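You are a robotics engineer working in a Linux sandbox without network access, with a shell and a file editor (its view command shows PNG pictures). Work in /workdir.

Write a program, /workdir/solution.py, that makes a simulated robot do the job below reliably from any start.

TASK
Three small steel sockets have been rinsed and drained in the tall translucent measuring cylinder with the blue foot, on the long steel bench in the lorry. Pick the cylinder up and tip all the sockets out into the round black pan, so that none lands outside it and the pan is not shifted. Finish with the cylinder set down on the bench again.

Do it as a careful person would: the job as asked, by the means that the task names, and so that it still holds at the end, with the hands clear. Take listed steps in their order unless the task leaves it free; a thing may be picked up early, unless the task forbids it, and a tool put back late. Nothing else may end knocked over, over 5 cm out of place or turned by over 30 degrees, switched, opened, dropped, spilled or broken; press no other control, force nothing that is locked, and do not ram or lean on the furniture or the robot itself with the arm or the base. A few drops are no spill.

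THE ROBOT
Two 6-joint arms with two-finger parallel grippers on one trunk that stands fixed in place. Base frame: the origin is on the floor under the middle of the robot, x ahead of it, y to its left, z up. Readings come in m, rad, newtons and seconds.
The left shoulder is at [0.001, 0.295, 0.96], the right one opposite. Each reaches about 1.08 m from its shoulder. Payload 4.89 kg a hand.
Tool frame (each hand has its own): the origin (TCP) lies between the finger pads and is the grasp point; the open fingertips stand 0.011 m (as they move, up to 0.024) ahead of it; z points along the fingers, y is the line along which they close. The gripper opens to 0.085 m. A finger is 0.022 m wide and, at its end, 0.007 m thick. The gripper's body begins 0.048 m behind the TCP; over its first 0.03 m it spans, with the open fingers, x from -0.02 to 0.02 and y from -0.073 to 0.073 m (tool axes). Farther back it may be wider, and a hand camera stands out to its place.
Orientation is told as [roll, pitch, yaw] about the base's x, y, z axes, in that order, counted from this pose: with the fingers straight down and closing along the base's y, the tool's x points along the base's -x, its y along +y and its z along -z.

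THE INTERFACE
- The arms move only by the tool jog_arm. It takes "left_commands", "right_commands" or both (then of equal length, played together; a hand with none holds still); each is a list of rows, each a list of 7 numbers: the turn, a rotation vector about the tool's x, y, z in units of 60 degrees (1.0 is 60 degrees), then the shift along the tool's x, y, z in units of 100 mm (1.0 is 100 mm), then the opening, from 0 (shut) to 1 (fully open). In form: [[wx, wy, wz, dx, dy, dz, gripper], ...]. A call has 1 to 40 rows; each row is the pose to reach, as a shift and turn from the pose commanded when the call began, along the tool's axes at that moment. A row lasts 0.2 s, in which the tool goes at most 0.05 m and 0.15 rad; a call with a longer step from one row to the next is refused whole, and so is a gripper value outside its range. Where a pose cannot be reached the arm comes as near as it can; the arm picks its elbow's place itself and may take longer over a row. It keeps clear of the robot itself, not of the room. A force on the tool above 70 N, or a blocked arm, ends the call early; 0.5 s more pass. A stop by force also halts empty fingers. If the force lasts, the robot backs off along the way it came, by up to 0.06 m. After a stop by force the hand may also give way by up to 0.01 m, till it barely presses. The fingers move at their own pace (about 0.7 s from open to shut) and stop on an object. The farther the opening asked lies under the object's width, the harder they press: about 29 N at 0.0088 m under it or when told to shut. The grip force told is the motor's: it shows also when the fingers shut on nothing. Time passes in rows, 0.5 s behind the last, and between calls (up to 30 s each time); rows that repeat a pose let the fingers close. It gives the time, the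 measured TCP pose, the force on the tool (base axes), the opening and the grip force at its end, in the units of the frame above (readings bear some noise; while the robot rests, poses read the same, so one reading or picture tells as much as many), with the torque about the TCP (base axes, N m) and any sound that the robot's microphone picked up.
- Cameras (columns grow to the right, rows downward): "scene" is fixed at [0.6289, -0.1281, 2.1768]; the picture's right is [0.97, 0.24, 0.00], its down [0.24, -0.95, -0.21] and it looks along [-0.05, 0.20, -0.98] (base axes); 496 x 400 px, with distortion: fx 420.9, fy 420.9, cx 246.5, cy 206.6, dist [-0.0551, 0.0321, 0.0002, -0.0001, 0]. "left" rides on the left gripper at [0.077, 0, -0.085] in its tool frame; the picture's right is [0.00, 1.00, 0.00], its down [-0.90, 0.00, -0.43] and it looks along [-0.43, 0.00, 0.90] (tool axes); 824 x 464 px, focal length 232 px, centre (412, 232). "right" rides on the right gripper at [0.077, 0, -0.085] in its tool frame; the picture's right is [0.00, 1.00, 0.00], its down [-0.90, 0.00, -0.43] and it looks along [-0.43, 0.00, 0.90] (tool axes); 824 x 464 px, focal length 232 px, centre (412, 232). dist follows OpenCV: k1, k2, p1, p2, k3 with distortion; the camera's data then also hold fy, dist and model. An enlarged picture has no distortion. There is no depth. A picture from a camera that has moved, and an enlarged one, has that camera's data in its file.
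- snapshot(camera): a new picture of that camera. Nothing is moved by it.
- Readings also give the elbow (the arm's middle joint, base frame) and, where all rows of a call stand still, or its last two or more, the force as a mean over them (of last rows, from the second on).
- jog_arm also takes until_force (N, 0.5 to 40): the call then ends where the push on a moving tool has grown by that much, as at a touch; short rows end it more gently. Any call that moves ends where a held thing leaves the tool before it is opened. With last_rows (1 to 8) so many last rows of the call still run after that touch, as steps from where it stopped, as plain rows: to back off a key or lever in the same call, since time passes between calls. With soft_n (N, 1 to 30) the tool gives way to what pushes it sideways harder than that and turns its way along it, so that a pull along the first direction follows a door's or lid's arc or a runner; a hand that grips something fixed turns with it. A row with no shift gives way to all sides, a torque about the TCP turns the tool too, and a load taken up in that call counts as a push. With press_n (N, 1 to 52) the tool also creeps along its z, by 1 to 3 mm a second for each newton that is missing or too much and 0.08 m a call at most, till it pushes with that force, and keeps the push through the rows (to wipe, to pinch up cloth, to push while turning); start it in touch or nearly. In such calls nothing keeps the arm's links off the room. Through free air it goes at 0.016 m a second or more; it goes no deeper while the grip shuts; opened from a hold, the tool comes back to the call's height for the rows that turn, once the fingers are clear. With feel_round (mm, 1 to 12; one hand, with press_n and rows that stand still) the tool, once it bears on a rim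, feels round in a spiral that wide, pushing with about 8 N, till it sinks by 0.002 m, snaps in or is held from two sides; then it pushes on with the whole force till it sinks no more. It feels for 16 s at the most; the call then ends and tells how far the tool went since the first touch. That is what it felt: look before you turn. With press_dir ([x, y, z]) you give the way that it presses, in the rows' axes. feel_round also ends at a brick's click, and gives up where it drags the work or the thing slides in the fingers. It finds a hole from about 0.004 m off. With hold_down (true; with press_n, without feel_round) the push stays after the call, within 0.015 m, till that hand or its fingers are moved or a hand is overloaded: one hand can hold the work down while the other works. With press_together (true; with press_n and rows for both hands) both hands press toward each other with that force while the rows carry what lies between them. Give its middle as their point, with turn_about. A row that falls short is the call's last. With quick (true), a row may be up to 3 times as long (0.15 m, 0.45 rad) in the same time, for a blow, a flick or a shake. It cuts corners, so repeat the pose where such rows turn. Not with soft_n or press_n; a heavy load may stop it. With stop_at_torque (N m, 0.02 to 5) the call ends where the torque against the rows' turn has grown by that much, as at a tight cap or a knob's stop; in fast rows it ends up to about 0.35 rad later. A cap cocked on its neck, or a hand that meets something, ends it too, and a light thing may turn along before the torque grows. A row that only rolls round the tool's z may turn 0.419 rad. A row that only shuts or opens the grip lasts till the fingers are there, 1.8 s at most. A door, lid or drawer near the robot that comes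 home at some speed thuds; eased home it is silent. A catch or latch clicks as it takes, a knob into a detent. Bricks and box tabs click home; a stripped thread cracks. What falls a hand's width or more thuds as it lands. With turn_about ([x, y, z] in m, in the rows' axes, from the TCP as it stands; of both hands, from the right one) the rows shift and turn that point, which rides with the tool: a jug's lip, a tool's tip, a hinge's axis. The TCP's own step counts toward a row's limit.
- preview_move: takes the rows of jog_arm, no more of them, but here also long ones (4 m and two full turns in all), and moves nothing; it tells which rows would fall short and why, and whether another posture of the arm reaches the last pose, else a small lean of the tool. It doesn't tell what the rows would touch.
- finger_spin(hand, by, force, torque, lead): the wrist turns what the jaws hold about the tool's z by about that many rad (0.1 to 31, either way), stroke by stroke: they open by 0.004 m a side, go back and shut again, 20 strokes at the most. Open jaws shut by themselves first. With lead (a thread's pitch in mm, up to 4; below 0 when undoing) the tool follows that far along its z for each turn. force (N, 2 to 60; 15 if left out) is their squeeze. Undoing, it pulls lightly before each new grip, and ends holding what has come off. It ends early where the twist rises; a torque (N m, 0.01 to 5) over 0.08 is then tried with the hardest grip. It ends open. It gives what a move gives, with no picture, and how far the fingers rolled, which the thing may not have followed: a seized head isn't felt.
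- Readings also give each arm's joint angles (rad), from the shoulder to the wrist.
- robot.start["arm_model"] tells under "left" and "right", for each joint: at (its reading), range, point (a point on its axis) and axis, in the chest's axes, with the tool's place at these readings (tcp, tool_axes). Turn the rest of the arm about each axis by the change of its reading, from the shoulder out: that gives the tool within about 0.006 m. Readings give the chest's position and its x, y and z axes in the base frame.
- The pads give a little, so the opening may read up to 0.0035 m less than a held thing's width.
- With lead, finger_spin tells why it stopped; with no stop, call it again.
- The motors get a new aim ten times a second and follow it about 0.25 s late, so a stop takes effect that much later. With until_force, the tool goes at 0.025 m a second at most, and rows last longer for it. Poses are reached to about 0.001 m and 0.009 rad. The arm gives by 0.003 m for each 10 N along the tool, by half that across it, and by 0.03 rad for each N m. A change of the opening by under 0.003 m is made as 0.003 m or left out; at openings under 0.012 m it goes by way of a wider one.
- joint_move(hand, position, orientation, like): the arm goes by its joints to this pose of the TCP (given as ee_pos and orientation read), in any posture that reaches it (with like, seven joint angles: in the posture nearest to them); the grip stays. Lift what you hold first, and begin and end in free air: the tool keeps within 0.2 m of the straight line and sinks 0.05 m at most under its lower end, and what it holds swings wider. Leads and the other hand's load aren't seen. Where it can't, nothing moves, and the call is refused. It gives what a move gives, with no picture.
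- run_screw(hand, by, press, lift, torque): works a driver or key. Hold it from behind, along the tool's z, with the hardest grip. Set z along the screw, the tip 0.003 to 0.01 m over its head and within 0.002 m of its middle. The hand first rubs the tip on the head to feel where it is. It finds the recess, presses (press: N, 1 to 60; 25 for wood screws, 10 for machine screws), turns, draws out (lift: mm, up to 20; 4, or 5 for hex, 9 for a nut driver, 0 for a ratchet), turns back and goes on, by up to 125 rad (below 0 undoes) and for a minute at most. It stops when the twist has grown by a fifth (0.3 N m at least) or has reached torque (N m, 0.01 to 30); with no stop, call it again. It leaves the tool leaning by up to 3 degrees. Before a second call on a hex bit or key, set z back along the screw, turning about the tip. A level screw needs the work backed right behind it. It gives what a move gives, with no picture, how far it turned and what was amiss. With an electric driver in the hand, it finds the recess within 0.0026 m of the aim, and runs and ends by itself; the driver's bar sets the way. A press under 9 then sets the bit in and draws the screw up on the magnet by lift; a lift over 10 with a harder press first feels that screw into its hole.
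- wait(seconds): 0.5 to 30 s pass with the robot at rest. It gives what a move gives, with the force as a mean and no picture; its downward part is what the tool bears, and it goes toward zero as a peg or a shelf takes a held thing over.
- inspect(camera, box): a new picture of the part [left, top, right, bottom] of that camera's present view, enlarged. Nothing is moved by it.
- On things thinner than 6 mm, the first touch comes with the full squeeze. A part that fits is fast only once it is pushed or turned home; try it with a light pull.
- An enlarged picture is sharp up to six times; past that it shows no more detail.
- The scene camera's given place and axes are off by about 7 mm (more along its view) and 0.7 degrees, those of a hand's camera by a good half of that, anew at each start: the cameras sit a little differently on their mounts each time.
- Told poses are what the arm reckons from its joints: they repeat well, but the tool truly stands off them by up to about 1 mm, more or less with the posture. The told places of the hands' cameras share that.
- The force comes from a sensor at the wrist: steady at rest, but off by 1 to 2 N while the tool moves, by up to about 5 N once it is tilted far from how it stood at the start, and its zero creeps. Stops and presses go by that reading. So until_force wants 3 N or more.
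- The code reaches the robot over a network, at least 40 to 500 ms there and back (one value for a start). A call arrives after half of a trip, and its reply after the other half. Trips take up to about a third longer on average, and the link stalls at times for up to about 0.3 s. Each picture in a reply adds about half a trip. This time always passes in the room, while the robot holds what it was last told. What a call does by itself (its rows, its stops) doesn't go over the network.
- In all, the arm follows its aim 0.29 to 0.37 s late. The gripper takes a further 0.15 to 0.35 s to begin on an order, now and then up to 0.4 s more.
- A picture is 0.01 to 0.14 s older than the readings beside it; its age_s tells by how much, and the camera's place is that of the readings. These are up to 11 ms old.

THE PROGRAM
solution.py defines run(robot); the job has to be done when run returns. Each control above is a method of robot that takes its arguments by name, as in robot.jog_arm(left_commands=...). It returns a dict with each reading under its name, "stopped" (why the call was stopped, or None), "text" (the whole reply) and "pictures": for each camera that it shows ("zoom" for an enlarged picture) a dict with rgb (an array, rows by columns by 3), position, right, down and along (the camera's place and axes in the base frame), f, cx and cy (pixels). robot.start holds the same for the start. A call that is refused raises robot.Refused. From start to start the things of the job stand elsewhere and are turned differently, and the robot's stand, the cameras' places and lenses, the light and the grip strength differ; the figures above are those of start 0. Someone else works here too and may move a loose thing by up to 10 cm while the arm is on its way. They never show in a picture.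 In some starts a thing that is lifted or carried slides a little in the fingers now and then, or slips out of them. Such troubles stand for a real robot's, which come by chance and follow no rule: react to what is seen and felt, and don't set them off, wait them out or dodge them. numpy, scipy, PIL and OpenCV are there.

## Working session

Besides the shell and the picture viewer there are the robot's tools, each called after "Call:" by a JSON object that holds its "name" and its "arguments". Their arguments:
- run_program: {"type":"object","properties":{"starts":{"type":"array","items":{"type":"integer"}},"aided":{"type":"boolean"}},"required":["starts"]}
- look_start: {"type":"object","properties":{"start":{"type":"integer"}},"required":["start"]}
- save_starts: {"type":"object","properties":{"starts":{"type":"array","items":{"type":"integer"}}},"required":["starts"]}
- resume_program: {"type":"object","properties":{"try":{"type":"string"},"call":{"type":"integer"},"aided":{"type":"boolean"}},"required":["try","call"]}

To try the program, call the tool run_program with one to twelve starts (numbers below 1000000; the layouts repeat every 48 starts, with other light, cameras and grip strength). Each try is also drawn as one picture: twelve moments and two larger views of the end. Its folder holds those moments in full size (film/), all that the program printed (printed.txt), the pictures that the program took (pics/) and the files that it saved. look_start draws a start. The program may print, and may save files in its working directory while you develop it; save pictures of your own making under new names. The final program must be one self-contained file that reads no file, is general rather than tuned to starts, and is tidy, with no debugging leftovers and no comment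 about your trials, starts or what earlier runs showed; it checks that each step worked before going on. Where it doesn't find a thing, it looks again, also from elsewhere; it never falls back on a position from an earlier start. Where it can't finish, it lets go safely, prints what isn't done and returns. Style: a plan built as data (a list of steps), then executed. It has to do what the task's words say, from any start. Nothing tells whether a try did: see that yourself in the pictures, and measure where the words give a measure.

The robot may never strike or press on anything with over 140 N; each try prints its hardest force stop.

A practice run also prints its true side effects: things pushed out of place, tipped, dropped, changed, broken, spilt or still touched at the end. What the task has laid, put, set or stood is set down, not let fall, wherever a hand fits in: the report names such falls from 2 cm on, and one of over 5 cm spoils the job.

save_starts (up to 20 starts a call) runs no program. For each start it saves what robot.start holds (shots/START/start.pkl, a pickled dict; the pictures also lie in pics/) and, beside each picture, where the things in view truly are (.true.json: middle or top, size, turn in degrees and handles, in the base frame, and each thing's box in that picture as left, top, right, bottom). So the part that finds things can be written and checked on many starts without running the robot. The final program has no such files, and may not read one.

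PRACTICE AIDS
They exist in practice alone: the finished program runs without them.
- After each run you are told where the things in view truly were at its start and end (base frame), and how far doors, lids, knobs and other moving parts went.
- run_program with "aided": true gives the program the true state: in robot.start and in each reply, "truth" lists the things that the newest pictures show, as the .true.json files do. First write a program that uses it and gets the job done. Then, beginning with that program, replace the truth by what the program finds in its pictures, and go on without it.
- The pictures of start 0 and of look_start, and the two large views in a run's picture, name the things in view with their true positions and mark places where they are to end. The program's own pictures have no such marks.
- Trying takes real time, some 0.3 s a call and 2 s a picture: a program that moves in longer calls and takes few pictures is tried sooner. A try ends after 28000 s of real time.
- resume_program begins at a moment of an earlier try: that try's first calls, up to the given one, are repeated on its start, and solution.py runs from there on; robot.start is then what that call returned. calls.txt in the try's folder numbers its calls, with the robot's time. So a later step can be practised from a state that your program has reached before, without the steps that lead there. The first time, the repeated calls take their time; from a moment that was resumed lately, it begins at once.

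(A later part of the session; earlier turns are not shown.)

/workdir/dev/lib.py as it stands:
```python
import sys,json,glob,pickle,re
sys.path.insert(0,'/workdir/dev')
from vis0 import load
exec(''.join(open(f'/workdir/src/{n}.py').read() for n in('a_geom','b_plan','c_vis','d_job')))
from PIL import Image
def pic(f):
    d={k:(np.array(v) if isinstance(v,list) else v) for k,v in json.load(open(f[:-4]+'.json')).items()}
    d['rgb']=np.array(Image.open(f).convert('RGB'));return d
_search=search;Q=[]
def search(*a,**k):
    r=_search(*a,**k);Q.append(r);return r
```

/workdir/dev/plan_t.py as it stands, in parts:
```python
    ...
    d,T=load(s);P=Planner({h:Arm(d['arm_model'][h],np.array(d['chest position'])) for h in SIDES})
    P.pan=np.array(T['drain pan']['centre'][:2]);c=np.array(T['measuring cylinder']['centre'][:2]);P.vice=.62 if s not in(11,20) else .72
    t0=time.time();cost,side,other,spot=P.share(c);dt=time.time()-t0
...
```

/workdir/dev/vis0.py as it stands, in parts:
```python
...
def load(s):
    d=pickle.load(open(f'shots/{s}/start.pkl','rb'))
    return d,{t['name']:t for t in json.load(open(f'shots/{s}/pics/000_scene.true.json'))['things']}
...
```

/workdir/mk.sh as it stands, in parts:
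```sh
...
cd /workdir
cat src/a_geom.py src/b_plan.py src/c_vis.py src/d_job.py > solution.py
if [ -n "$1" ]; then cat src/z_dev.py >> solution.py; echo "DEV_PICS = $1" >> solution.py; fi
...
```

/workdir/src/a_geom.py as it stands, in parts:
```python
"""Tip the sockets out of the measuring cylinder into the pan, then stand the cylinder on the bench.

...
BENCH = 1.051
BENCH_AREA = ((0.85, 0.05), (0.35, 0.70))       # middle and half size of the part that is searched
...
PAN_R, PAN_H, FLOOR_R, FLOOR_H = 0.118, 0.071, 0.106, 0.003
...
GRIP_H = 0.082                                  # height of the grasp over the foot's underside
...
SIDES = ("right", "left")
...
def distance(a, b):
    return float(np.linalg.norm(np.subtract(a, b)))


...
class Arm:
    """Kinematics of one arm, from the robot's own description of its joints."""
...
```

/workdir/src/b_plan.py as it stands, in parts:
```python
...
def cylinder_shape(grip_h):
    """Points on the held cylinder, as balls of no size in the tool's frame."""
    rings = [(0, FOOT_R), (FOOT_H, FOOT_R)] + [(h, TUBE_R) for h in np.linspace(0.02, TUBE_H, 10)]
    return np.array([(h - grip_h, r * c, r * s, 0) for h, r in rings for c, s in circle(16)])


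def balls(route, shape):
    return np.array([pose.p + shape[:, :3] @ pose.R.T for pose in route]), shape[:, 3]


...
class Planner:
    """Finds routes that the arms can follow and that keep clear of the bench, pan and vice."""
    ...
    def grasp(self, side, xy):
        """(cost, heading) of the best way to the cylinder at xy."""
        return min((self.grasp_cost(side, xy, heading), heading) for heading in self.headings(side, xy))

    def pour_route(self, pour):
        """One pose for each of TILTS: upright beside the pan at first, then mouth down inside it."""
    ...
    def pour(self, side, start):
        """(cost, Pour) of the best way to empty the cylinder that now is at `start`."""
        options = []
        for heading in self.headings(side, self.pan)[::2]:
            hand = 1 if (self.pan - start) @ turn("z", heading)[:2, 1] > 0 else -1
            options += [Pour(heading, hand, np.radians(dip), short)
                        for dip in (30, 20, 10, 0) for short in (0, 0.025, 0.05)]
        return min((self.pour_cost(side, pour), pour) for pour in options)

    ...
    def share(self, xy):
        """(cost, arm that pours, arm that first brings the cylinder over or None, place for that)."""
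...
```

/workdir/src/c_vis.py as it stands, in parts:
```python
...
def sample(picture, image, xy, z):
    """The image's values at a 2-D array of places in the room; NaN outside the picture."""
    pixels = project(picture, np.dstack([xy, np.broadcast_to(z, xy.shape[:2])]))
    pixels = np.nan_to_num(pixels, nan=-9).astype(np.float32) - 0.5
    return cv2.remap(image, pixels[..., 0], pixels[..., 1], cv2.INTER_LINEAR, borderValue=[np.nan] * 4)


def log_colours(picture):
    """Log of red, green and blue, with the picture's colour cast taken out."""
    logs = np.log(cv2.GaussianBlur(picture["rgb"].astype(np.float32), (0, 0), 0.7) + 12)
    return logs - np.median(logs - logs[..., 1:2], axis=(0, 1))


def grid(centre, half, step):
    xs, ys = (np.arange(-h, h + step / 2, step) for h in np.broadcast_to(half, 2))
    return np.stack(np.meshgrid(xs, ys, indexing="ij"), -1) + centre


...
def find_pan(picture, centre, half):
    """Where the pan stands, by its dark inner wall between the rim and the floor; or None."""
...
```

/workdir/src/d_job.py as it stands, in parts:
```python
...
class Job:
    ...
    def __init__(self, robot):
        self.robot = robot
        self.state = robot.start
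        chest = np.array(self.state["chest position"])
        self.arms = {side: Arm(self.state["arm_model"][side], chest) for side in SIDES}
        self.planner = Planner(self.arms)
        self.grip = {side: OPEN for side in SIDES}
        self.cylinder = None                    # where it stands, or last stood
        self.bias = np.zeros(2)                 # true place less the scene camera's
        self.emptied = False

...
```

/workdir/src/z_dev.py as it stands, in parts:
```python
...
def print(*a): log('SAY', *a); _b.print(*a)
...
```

```bash
cd /workdir && cat > dev/plan_t2.py <<'EOF'
import sys,time;sys.path.insert(0,'dev')
from vis0 import load
src=open('src/a_geom.py').read()+open('src/b_plan.py').read()
src=src.replace('for dip in (30, 20, 10, 0)','for dip in (0,)').replace('70, 130','70, 145')
exec(src)
for s in range(48):
    d,T=load(s);P=Planner({h:Arm(d['arm_model'][h],np.array(d['chest position'])) for h in SIDES})
    P.pan=np.array(T['drain pan']['centre'][:2]);c=np.array(T['measuring cylinder']['centre'][:2]);P.vice=.62 if s not in(11,20) else .72
    t0=time.time();cost,side,other,spot=P.share(c);dt=time.time()-t0
    k,pour=P.pour(side,spot);r=P.pour_route(pour)
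    fall=balls(r,cylinder_shape(GRIP_H)[-16:])[0][...,2].min(1)-BENCH
    print(s,c,P.pan,round(cost,2),side,other,np.degrees(P.grasp(side,spot)[1]).round(),np.degrees(pour.heading).round(),pour.hand,pour.short,(fall[[20,22,24,26,29]]*1e3).round(),round(dt,1))
EOF
python3 dev/plan_t2.py
```

```text
0 [ 0.736 -0.201] [0.821 0.155] 1.62 right None 10.0 22.0 1 0 [108. 100. 100.  99.  99.] 0.3
1 [ 0.75  -0.084] [0.795 0.439] 1.56 left None -29.0 1.0 1 0 [108. 100. 100.  99.  99.] 0.3
2 [ 0.652 -0.251] [0.774 0.264] 1.57 left None -41.0 -12.0 1 0 [108. 100. 100.  99.  99.] 0.4
3 [ 0.6   -0.237] [0.775 0.225] 1.63 left None -43.0 -15.0 1 0 [108. 100. 100.  99.  99.] 0.4
4 [ 0.8   -0.215] [0.951 0.14 ] 1.98 left None -33.0 -17.0 1 0 [108. 100. 100.  99.  99.] 0.3
5 [ 0.8   -0.153] [0.734 0.237] 1.57 right None 12.0 29.0 1 0 [108. 100. 100.  99.  99.] 0.4
6 [ 0.8   -0.195] [0.876 0.34 ] 1.69 left None -32.0 -6.0 1 0 [108. 100. 100.  99.  99.] 0.4
7 [ 0.8   -0.316] [0.883 0.061] 1.61 right None 1.0 15.0 1 0 [108. 100. 100.  99.  99.] 0.2
8 [ 0.8   -0.265] [0.805 0.074] 1.58 right None 4.0 19.0 1 0 [108. 100. 100.  99.  99.] 0.2
9 [ 0.8   -0.254] [0.894 0.127] 1.79 right None 5.0 18.0 1 0.05 [101.  96.  95.  95.  95.] 0.4
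10 [ 0.958 -0.151] [0.93 0.21] 4.02 left right -21.0 -14.0 1 0 [108. 100. 100.  99.  99.] 0.2
11 [ 0.8   -0.025] [0.729 0.425] 1.57 left None -24.0 0.0 1 0 [108. 100. 100.  99.  99.] 0.3
12 [ 0.956 -0.201] [0.986 0.329] 3.86 left right -18.0 -6.0 1 0 [108. 100. 100.  99.  99.] 0.3
13 [ 0.8   -0.235] [ 0.917 -0.007] 1.58 right None 7.0 11.0 1 0 [108. 100. 100.  99.  99.] 0.2
14 [ 0.976 -0.201] [0.828 0.22 ] 1.78 right None 6.0 25.0 1 0.05 [101.  96.  95.  95.  95.] 0.3
15 [ 0.706 -0.251] [0.943 0.067] 1.8 left None -39.0 -22.0 1 0 [108. 100. 100.  99.  99.] 0.3
16 [ 0.75  -0.331] [0.727 0.113] 1.59 right None -0.0 9.0 1 0 [108. 100. 100.  99.  99.] 0.2
17 [ 0.853 -0.201] [0.762 0.257] 1.72 right None 8.0 29.0 1 0.025 [108. 100. 100.  99.  99.] 0.3
18 [ 0.75  -0.275] [0.889 0.044] 1.58 right None 4.0 14.0 1 0 [108. 100. 100.  99.  99.] 0.3
19 [ 0.852 -0.151] [0.846 0.183] 1.78 right None 11.0 23.0 1 0.05 [101.  96.  95.  95.  95.] 0.4
20 [0.8   0.004] [0.824 0.475] 1.56 left None -22.0 4.0 1 0 [108. 100. 100.  99.  99.] 0.3
21 [ 0.865 -0.151] [1.006 0.109] 2.68 left None -35.0 -18.0 1 0.05 [101.  96.  95.  95.  95.] 0.2
22 [ 0.8   -0.159] [0.967 0.306] 1.55 left None -31.0 -7.0 1 0 [108. 100. 100.  99.  99.] 0.3
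23 [ 0.706 -0.151] [0.867 0.072] 1.58 right None 15.0 16.0 1 0 [108. 100. 100.  99.  99.] 0.2
24 [ 0.683 -0.201] [0.88  0.107] 1.71 left None -37.0 -21.0 1 0 [108. 100. 100.  99.  99.] 0.3
25 [ 0.8  -0.09] [0.936 0.425] 1.56 left None -27.0 0.0 1 0 [108. 100. 100.  99.  99.] 0.4
26 [ 0.864 -0.201] [1.024 0.253] 3.93 left right -19.0 -10.0 1 0.025 [108. 100. 100.  99.  99.] 0.3
27 [ 0.8   -0.144] [0.761 0.282] 1.56 left None -30.0 -11.0 1 0 [108. 100. 100.  99.  99.] 0.5
28 [ 0.844 -0.151] [0.739 0.231] 1.57 right None 11.0 29.0 1 0 [108. 100. 100.  99.  99.] 0.3
29 [ 0.8   -0.203] [0.979 0.165] 1.94 left None -33.0 -16.0 1 0 [108. 100. 100.  99.  99.] 0.3
30 [ 0.975 -0.201] [0.844 0.3  ] 3.57 left right -21.0 -9.0 1 0 [108. 100. 100.  99.  99.] 0.3
31 [ 0.8   -0.399] [0.929 0.058] 1.79 right None -6.0 14.0 1 0.05 [101.  96.  95.  95.  95.] 0.3
32 [ 0.864 -0.251] [0.816 0.259] 2.06 right None 4.0 27.0 1 0.05 [101.  96.  95.  95.  95.] 0.3
33 [ 0.75  -0.362] [ 0.762 -0.009] 1.59 right None -3.0 0.0 1 0 [108. 100. 100.  99.  99.] 0.3
34 [ 0.641 -0.201] [0.876 0.128] 1.63 left None -39.0 -5.0 1 0 [108. 100. 100.  99.  99.] 0.3
35 [ 0.75  -0.141] [0.922 0.297] 1.56 left None -32.0 -8.0 1 0 [108. 100. 100.  99.  99.] 0.3
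36 [ 0.711 -0.251] [0.91  0.034] 1.73 right None -0.0 13.0 1 0.025 [108. 100. 100.  99.  99.] 0.3
37 [ 0.8 -0.3] [ 0.744 -0.026] 1.58 right None 2.0 -0.0 1 0 [108. 100. 100.  99.  99.] 0.2
38 [ 0.959 -0.151] [0.96  0.345] 3.68 left right -18.0 -5.0 1 0 [108. 100. 100.  99.  99.] 0.3
39 [ 0.8   -0.076] [0.873 0.179] 1.64 left None -26.0 -2.0 1 0 [108. 100. 100.  99.  99.] 0.2
40 [ 0.928 -0.251] [0.72  0.129] 1.57 right None 4.0 10.0 1 0 [108. 100. 100.  99.  99.] 0.3
41 [ 0.75  -0.153] [0.719 0.135] 1.59 right None 14.0 10.0 1 0 [108. 100. 100.  99.  99.] 0.2
42 [ 0.8   -0.039] [0.964 0.343] 1.56 left None -24.0 -5.0 1 0 [108. 100. 100.  99.  99.] 0.3
43 [ 0.8   -0.022] [0.729 0.212] 1.69 right None 28.0 28.0 1 0 [108. 100. 100.  99.  99.] 0.2
44 [ 0.893 -0.201] [1.025 0.247] 3.97 left right -19.0 -10.0 1 0.025 [108. 100. 100.  99.  99.] 0.3
45 [ 0.8   -0.261] [0.762 0.097] 1.59 right None 5.0 21.0 1 0 [108. 100. 100.  99.  99.] 0.2
46 [ 0.672 -0.201] [0.928 0.121] 1.68 left None -38.0 -19.0 1 0 [108. 100. 100.  99.  99.] 0.3
47 [ 0.75  -0.106] [0.838 0.175] 1.63 left None -30.0 -2.0 1 0 [108. 100. 100.  99.  99.] 0.2
```

```bash
cd /workdir && cat > dev/count.py <<'EOF'
exec(open('dev/lib.py').read())
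def peaks(picture, pan, sg, rad):
    places = grid(pan, FLOOR_R + 0.004, 0.0005)
    inside = np.linalg.norm(places - pan, axis=-1) < FLOOR_R + 0.004
    logs = log_colours(picture)
    blue = np.nan_to_num(sample(picture, logs[..., 2] - logs[..., 0], places, BENCH + 0.012))
    blue = np.clip((blue - np.median(blue[inside]) - 0.15)/.2,0,1)*inside
    raw=blue.copy()
    blue = cv2.GaussianBlur(blue, (0, 0), sg)
    blue *= blue>=cv2.dilate(blue,np.ones((5,5)))
    out=[]
    for _ in range(5):
        i=np.unravel_index(blue.argmax(),blue.shape);out.append(round(float(blue[i]),2))
        blue[np.linalg.norm(places-places[i],axis=-1)<rad]=0
    return out,raw
ims=[]
for r in sorted(glob.glob('runs/009*')+glob.glob('runs/010*')):
    fs=sorted(glob.glob(r+'/pics/*zoom.png'))
    if not fs: continue
    p=pic(fs[0]);s=pic(sorted(glob.glob(r+'/pics/*scene.png'))[-1])
    xy=find_pan(s,*BENCH_AREA);print(r,*[peaks(p,xy,sg,.01)[0] for sg in (6,8,10)])
    ims.append(peaks(p,xy,6,.01)[1])
Image.fromarray((np.vstack([np.hstack(ims[i:i+4]) for i in range(0,16,4)])*255).astype('uint8')).resize((1200,1200)).save('dev/t.png')
EOF
python3 dev/count.py
```

```text
runs/009_start12 [0.47, 0.4, 0.37, 0.0, 0.0] [0.34, 0.28, 0.26, 0.0, 0.0] [0.26, 0.22, 0.19, 0.0, 0.0]
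runs/009_start14 [0.56, 0.48, 0.4, 0.15, 0.14] [0.42, 0.34, 0.29, 0.09, 0.07] [0.33, 0.26, 0.06, 0.0, 0.0]
runs/009_start21 [0.53, 0.49, 0.43, 0.4, 0.0] [0.39, 0.32, 0.3, 0.0, 0.0] [0.3, 0.25, 0.23, 0.0, 0.0]
runs/009_start26 [0.45, 0.44, 0.42, 0.4, 0.01] [0.33, 0.33, 0.28, 0.0, 0.0] [0.26, 0.25, 0.21, 0.0, 0.0]
runs/009_start4 [0.55, 0.47, 0.43, 0.01, 0.0] [0.4, 0.34, 0.31, 0.0, 0.0] [0.32, 0.26, 0.24, 0.0, 0.0]
runs/009_start7 [0.5, 0.44, 0.44, 0.4, 0.0] [0.36, 0.31, 0.28, 0.0, 0.0] [0.28, 0.23, 0.21, 0.0, 0.0]
runs/010_start101 [0.46, 0.43, 0.42, 0.37, 0.2] [0.33, 0.31, 0.3, 0.13, 0.0] [0.26, 0.25, 0.24, 0.0, 0.0]
runs/010_start102 [0.51, 0.5, 0.34, 0.3, 0.07] [0.36, 0.36, 0.24, 0.0, 0.0] [0.27, 0.27, 0.18, 0.0, 0.0]
runs/010_start105 [0.48, 0.43, 0.4, 0.38, 0.23] [0.34, 0.32, 0.29, 0.15, 0.0] [0.27, 0.25, 0.22, 0.0, 0.0]
runs/010_start106 [0.47, 0.45, 0.38, 0.35, 0.07] [0.34, 0.34, 0.28, 0.0, 0.0] [0.27, 0.25, 0.21, 0.0, 0.0]
runs/010_start107 [0.49, 0.46, 0.45, 0.0, 0.0] [0.35, 0.33, 0.33, 0.0, 0.0] [0.27, 0.26, 0.26, 0.0, 0.0]
runs/010_start109 [0.5, 0.46, 0.44, 0.37, 0.0] [0.36, 0.33, 0.31, 0.0, 0.0] [0.27, 0.25, 0.23, 0.0, 0.0]
runs/010_start111 [0.51, 0.49, 0.46, 0.45, 0.04] [0.38, 0.35, 0.35, 0.02, 0.0] [0.29, 0.27, 0.27, 0.0, 0.0]
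runs/010_start112 [0.51, 0.48, 0.44, 0.41, 0.0] [0.36, 0.34, 0.3, 0.0, 0.0] [0.29, 0.26, 0.23, 0.0, 0.0]
runs/010_start113 [0.46, 0.4, 0.35, 0.32, 0.17] [0.33, 0.28, 0.24, 0.0, 0.0] [0.26, 0.22, 0.18, 0.0, 0.0]
runs/010_start116 [0.51, 0.45, 0.43, 0.43, 0.0] [0.4, 0.34, 0.32, 0.0, 0.0] [0.32, 0.24, 0.0, 0.0, 0.0]
```

View /workdir/dev/t.png

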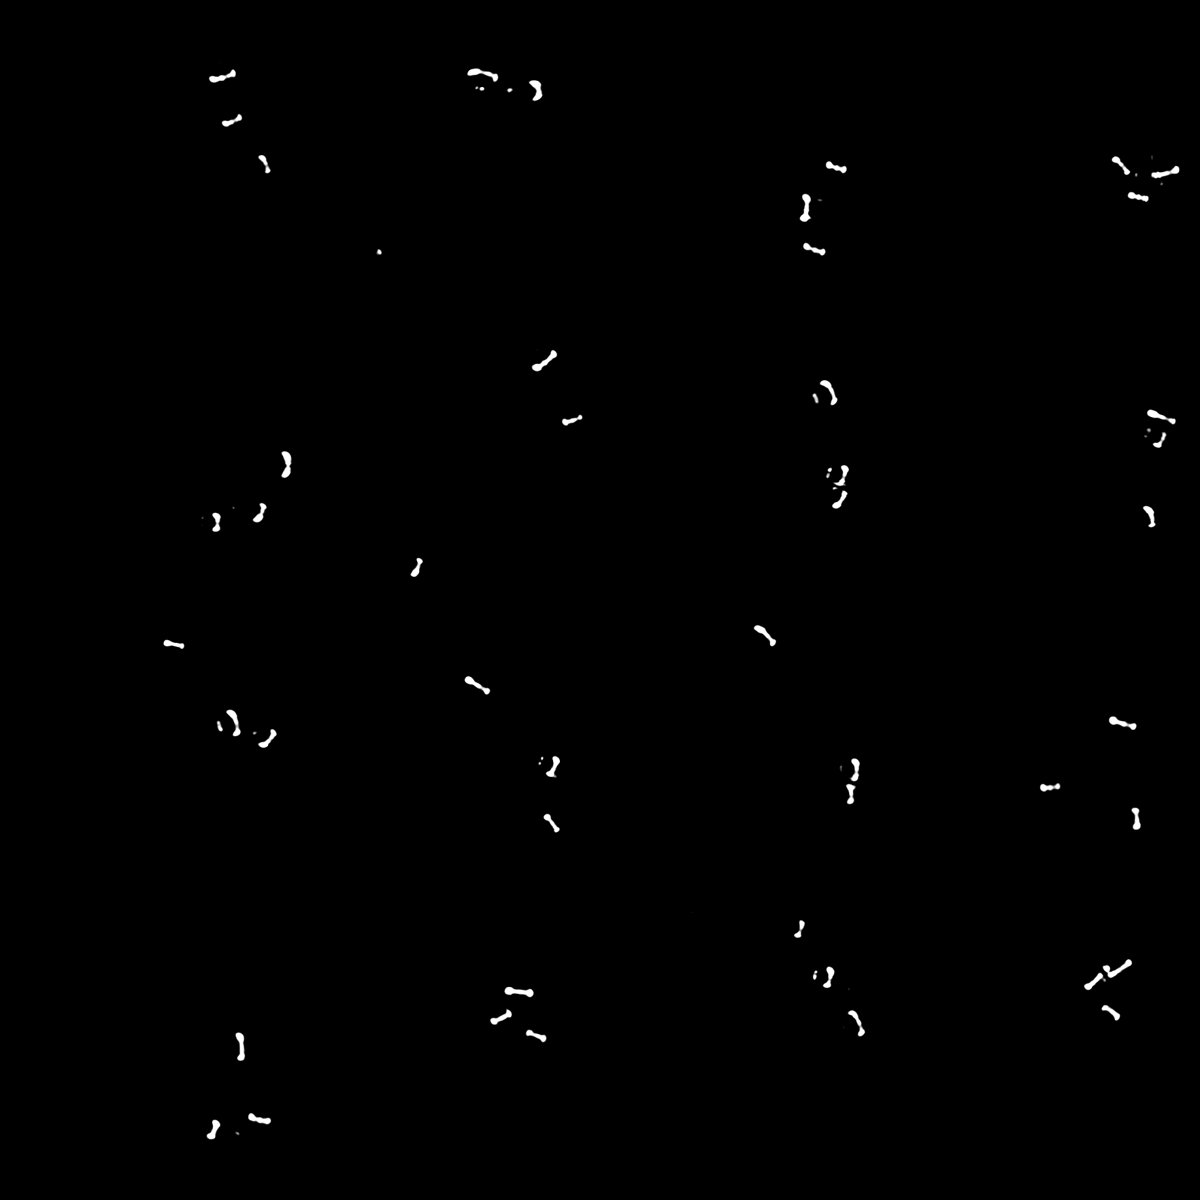

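```bash
cd /workdir && cat > dev/watch.py <<'EOF'
exec(open('dev/lib.py').read())
for r in sorted(glob.glob('runs/009*')+glob.glob('runs/010*')):
    fs=sorted(glob.glob(r+'/pics/*scene.png'))
    p0=find_pan(pic(fs[0]),*BENCH_AREA);o=[]
    for f in fs[2:]:
        find_pan(pic(f),p0,.13);xy,q=Q[-1];o.append(f'{q:.2f}/{distance(xy,p0)*1e3:.0f}')
    print(r[5:],*o)
EOF
python3 dev/watch.py
cat > dev/hands.py <<'EOF'
exec(open('dev/lib.py').read())
for s in range(0,60):
    d,T=load(s);o=[]
    for cam in('scene','right','left'):
        for f,n in((find_foot,'measuring cylinder'),(find_pan,'drain pan')):
            f(d['pictures'][cam],*BENCH_AREA);xy,q=Q[-1]
            o.append(f'{q:.2f}/{distance(xy,T[n]["centre"][:2])*1e3:3.0f}')
    print(s,*o)
EOF
python3 dev/hands.py
```

```text
009_start1 0.98/0 0.98/0 0.98/0 0.98/0 0.98/0 0.98/0 0.96/1
009_start12 1.00/0 1.00/0 1.00/0 1.00/0 1.00/0 1.00/0 1.00/0 1.00/0 1.00/0 1.00/0 1.00/0 0.97/2 0.96/1 0.93/1 0.93/2 1.00/1 1.00/1 1.00/1 1.00/1
009_start14 0.85/0 0.85/0 0.85/0 0.85/0 0.85/0 0.85/0 0.89/0 0.88/0 0.69/1 0.70/1 0.86/2 0.86/2 0.86/2 0.86/2
009_start21 0.83/0 0.83/0 0.83/0 0.83/0 0.84/0 0.83/0 0.85/0 0.84/0 0.72/2 0.73/2 0.79/1 0.78/1 0.79/1 0.77/2
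009_start26 0.79/0 0.79/0 0.79/1 0.80/1 0.79/2 0.79/1 0.79/1 0.79/2 0.79/0 0.80/1 0.80/0 0.80/2 0.80/4 0.60/2 0.60/3 0.80/1 0.79/1 0.79/1 0.78/1
009_start3
009_start4 0.99/1 0.99/1 0.99/1 0.99/1 0.99/1 0.99/1 0.96/2 0.96/2 0.74/1 0.74/1 0.97/2 0.97/1 0.97/1 0.97/1
009_start7 0.85/1 0.85/1 0.84/1 0.84/1 0.86/1 0.86/1 0.85/1 0.85/1 0.73/1 0.73/1 0.81/1 0.81/1 0.81/1 0.81/1
010_start101 0.97/1 0.84/2 0.81/2 0.81/2 0.97/1 0.97/1 0.74/2 0.75/2 0.57/3 0.57/2 0.96/1 0.84/1 0.87/1 0.94/1
010_start102 0.99/0 0.99/0 0.99/0 0.99/0 0.99/0 0.99/0 0.99/1 0.99/1 0.78/2 0.78/2 0.99/1 0.99/1 0.99/1 0.99/1
010_start105 0.95/1 0.95/1 0.95/1 0.95/1 0.95/1 0.95/1 0.95/1 0.95/1 0.87/2 0.87/2 0.94/1 0.94/1 0.94/2 0.94/2
010_start106 0.88/1 0.88/1 0.88/1 0.88/1 0.88/1 0.89/1 0.88/0 0.88/0 0.88/0 0.88/0 0.89/1 0.87/1 0.88/0 0.76/2 0.77/2 0.88/2 0.89/2 0.88/2 0.89/2
010_start107 0.95/1 0.95/1 0.96/1 0.95/1 0.95/1 0.95/1 0.92/1 0.92/1 0.72/3 0.73/3 0.92/1 0.93/1 0.92/1 0.90/0
010_start109 0.78/1 0.78/1 0.79/0 0.79/1 0.77/0 0.77/1 0.67/4 0.67/4 0.60/2 0.62/2 0.76/0 0.76/0 0.76/0 0.76/1
010_start111 0.85/0 0.85/1 0.85/0 0.85/0 0.85/1 0.86/1 0.81/1 0.82/2 0.65/2 0.65/2 0.81/1 0.81/1 0.81/1 0.82/2
010_start112 0.85/1 0.85/1 0.85/1 0.86/1 0.86/1 0.86/1 0.87/1 0.87/1 0.66/4 0.66/4 0.86/2 0.85/1 0.85/2 0.85/1
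010_start113 0.89/1 0.89/1 0.89/1 0.90/1 0.90/1 0.90/1 0.90/2 0.90/1 0.78/3 0.76/3 0.88/2 0.88/2 0.88/2 0.87/2
010_start116 0.97/0 0.96/0 0.97/0 0.96/0 0.97/0 0.97/0 0.89/2 0.89/2 0.75/2 0.75/3 0.98/1 0.96/1 0.97/1 0.96/1
0 0.94/ 16 0.92/ 17 0.84/ 10 0.19/396 0.36/931 0.28/508
1 0.93/ 10 0.98/ 12 0.94/  8 0.32/236 0.43/814 0.22/266
2 0.96/ 14 0.96/ 11 0.89/ 11 0.22/244 0.70/  3 0.49/  1
3 0.93/ 20 1.00/ 19 0.93/  5 0.31/  1 0.67/ 10 0.24/ 19
4 0.95/  1 0.98/  6 0.87/  7 0.29/243 0.45/975 0.23/583
5 0.93/ 10 0.94/  8 0.87/  4 0.25/480 0.33/834 0.79/  5
6 0.95/ 11 0.97/ 17 0.80/  3 0.24/728 0.46/920 0.27/242
7 0.93/ 10 0.78/ 15 0.93/  8 0.20/366 0.49/1038 0.23/528
8 0.88/  6 0.88/  7 0.89/  4 0.29/345 0.39/987 0.33/ 10
9 0.87/  6 0.86/  9 0.89/ 11 0.17/479 0.36/982 0.20/599
10 0.96/ 16 0.97/ 15 0.81/ 12 0.24/677 0.69/  4 0.26/504
11 0.89/  5 0.94/  3 0.91/  2 0.30/236 0.42/ 13 0.60/ 22
12 0.91/  9 1.00/  7 0.60/ 13 0.24/841 0.33/939 0.24/236
13 0.95/ 23 0.78/ 25 0.87/ 11 0.21/593 0.40/980 0.22/441
14 0.94/ 14 0.87/ 13 0.84/  8 0.21/258 0.47/ 10 0.54/ 12
15 0.94/ 16 0.87/ 25 0.90/  6 0.24/387 0.43/986 0.19/503
16 0.92/ 18 0.80/ 22 0.70/ 13 0.24/403 0.58/ 13 0.49/ 18
17 0.89/ 24 0.93/ 25 0.91/  9 0.30/517 0.30/938 0.77/ 26
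18 0.91/  9 0.79/  8 0.84/  3 0.28/583 0.32/1026 0.28/545
19 0.95/  6 0.86/  9 0.89/  8 0.25/571 0.55/  4 0.42/  5
20 0.94/ 15 0.97/  8 0.93/  8 0.27/239 0.60/  4 0.23/231
21 0.91/ 10 0.82/ 12 0.89/ 16 0.23/217 0.47/  6 0.23/629
22 0.95/  7 0.99/  6 0.91/  4 0.23/785 0.39/869 0.25/227
23 0.95/ 18 0.80/ 17 0.93/  3 0.28/676 0.28/921 0.22/632
24 0.96/ 11 0.86/  8 0.94/  4 0.19/460 0.39/918 0.22/479
25 0.88/  9 0.98/ 12 0.94/  8 0.21/404 0.44/765 0.29/237
26 0.94/  6 0.79/  6 0.84/  7 0.24/407 0.44/940 0.24/414
27 0.87/  3 0.95/  2 0.92/  2 0.28/  4 0.42/889 0.81/ 10
28 0.93/ 11 0.90/ 12 0.80/  2 0.26/237 0.38/ 12 0.70/  5
29 0.92/ 23 0.97/ 27 0.91/ 16 0.25/321 0.38/938 0.18/515
30 0.91/  9 0.95/  9 0.82/  6 0.23/241 0.48/943 0.65/  4
31 0.92/ 13 0.90/ 16 0.84/  3 0.25/716 0.71/ 14 0.23/328
32 0.95/ 17 0.94/ 19 0.74/  9 0.23/718 0.45/939 0.69/  6
33 0.94/ 19 0.83/ 26 0.92/  8 0.20/401 0.76/ 10 0.32/ 11
34 0.90/ 14 0.87/ 18 0.90/  8 0.19/437 0.46/926 0.26/531
35 0.89/  9 1.00/ 13 0.87/  1 0.26/508 0.43/870 0.31/  2
36 0.95/  7 0.79/ 11 0.85/  5 0.20/589 0.49/982 0.24/507
37 0.93/  9 0.82/  7 0.72/  5 0.33/  4 0.42/1071 0.37/  5
38 0.93/  7 1.00/ 11 0.85/  8 0.27/382 0.56/ 11 0.24/225
39 0.95/  7 0.86/  6 0.91/  8 0.23/294 0.91/  7 0.25/239
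40 0.91/ 19 0.89/ 16 0.85/  4 0.23/567 0.45/1017 0.74/  2
41 0.95/ 28 0.93/ 29 0.90/  4 0.43/  4 0.44/887 0.70/  5
42 0.95/ 11 1.00/ 14 0.87/  3 0.27/262 0.59/  4 0.27/239
43 0.90/  9 0.95/  9 0.87/ 13 0.41/ 10 0.89/ 17 0.67/ 20
44 0.89/ 19 0.99/ 21 0.85/  4 0.23/672 0.38/925 0.23/474
45 0.95/ 12 0.91/  8 0.89/  3 0.22/227 0.39/986 0.54/  7
46 0.96/  7 0.91/  7 0.94/ 11 0.34/583 0.40/925 0.27/620
47 0.92/  4 0.92/  6 0.92/  7 0.25/642 0.42/853 0.38/ 24
48 0.95/ 21 0.96/ 25 0.92/  9 0.23/624 0.35/934 0.22/386
49 0.94/  4 0.98/  9 0.90/  6 0.33/246 0.43/806 0.40/  7
50 0.95/ 11 0.95/  3 0.92/  5 0.27/436 0.72/ 11 0.47/ 12
51 0.94/ 10 1.00/ 10 0.91/  2 0.31/234 0.73/ 12 0.32/ 25
52 0.87/ 12 0.93/ 13 0.90/  3 0.16/452 0.39/956 0.20/646
53 0.95/  7 0.90/  9 0.93/  3 0.38/  5 0.46/876 0.74/ 10
54 0.93/ 18 1.00/ 21 0.92/  5 0.17/167 0.41/930 0.25/270
55 0.77/ 10 0.81/ 19 0.89/  3 0.23/664 0.45/1035 0.25/457
56 0.93/ 13 0.87/ 20 0.82/  3 0.19/215 0.43/997 0.43/ 10
57 0.93/  8 0.92/ 13 0.84/  6 0.26/331 0.46/987 0.21/234
58 0.93/ 14 0.88/ 22 0.88/  8 0.25/534 0.84/ 11 0.27/502
59 0.95/ 10 0.92/ 11 0.86/  3 0.41/  7 0.60/  8 0.39/  8
```

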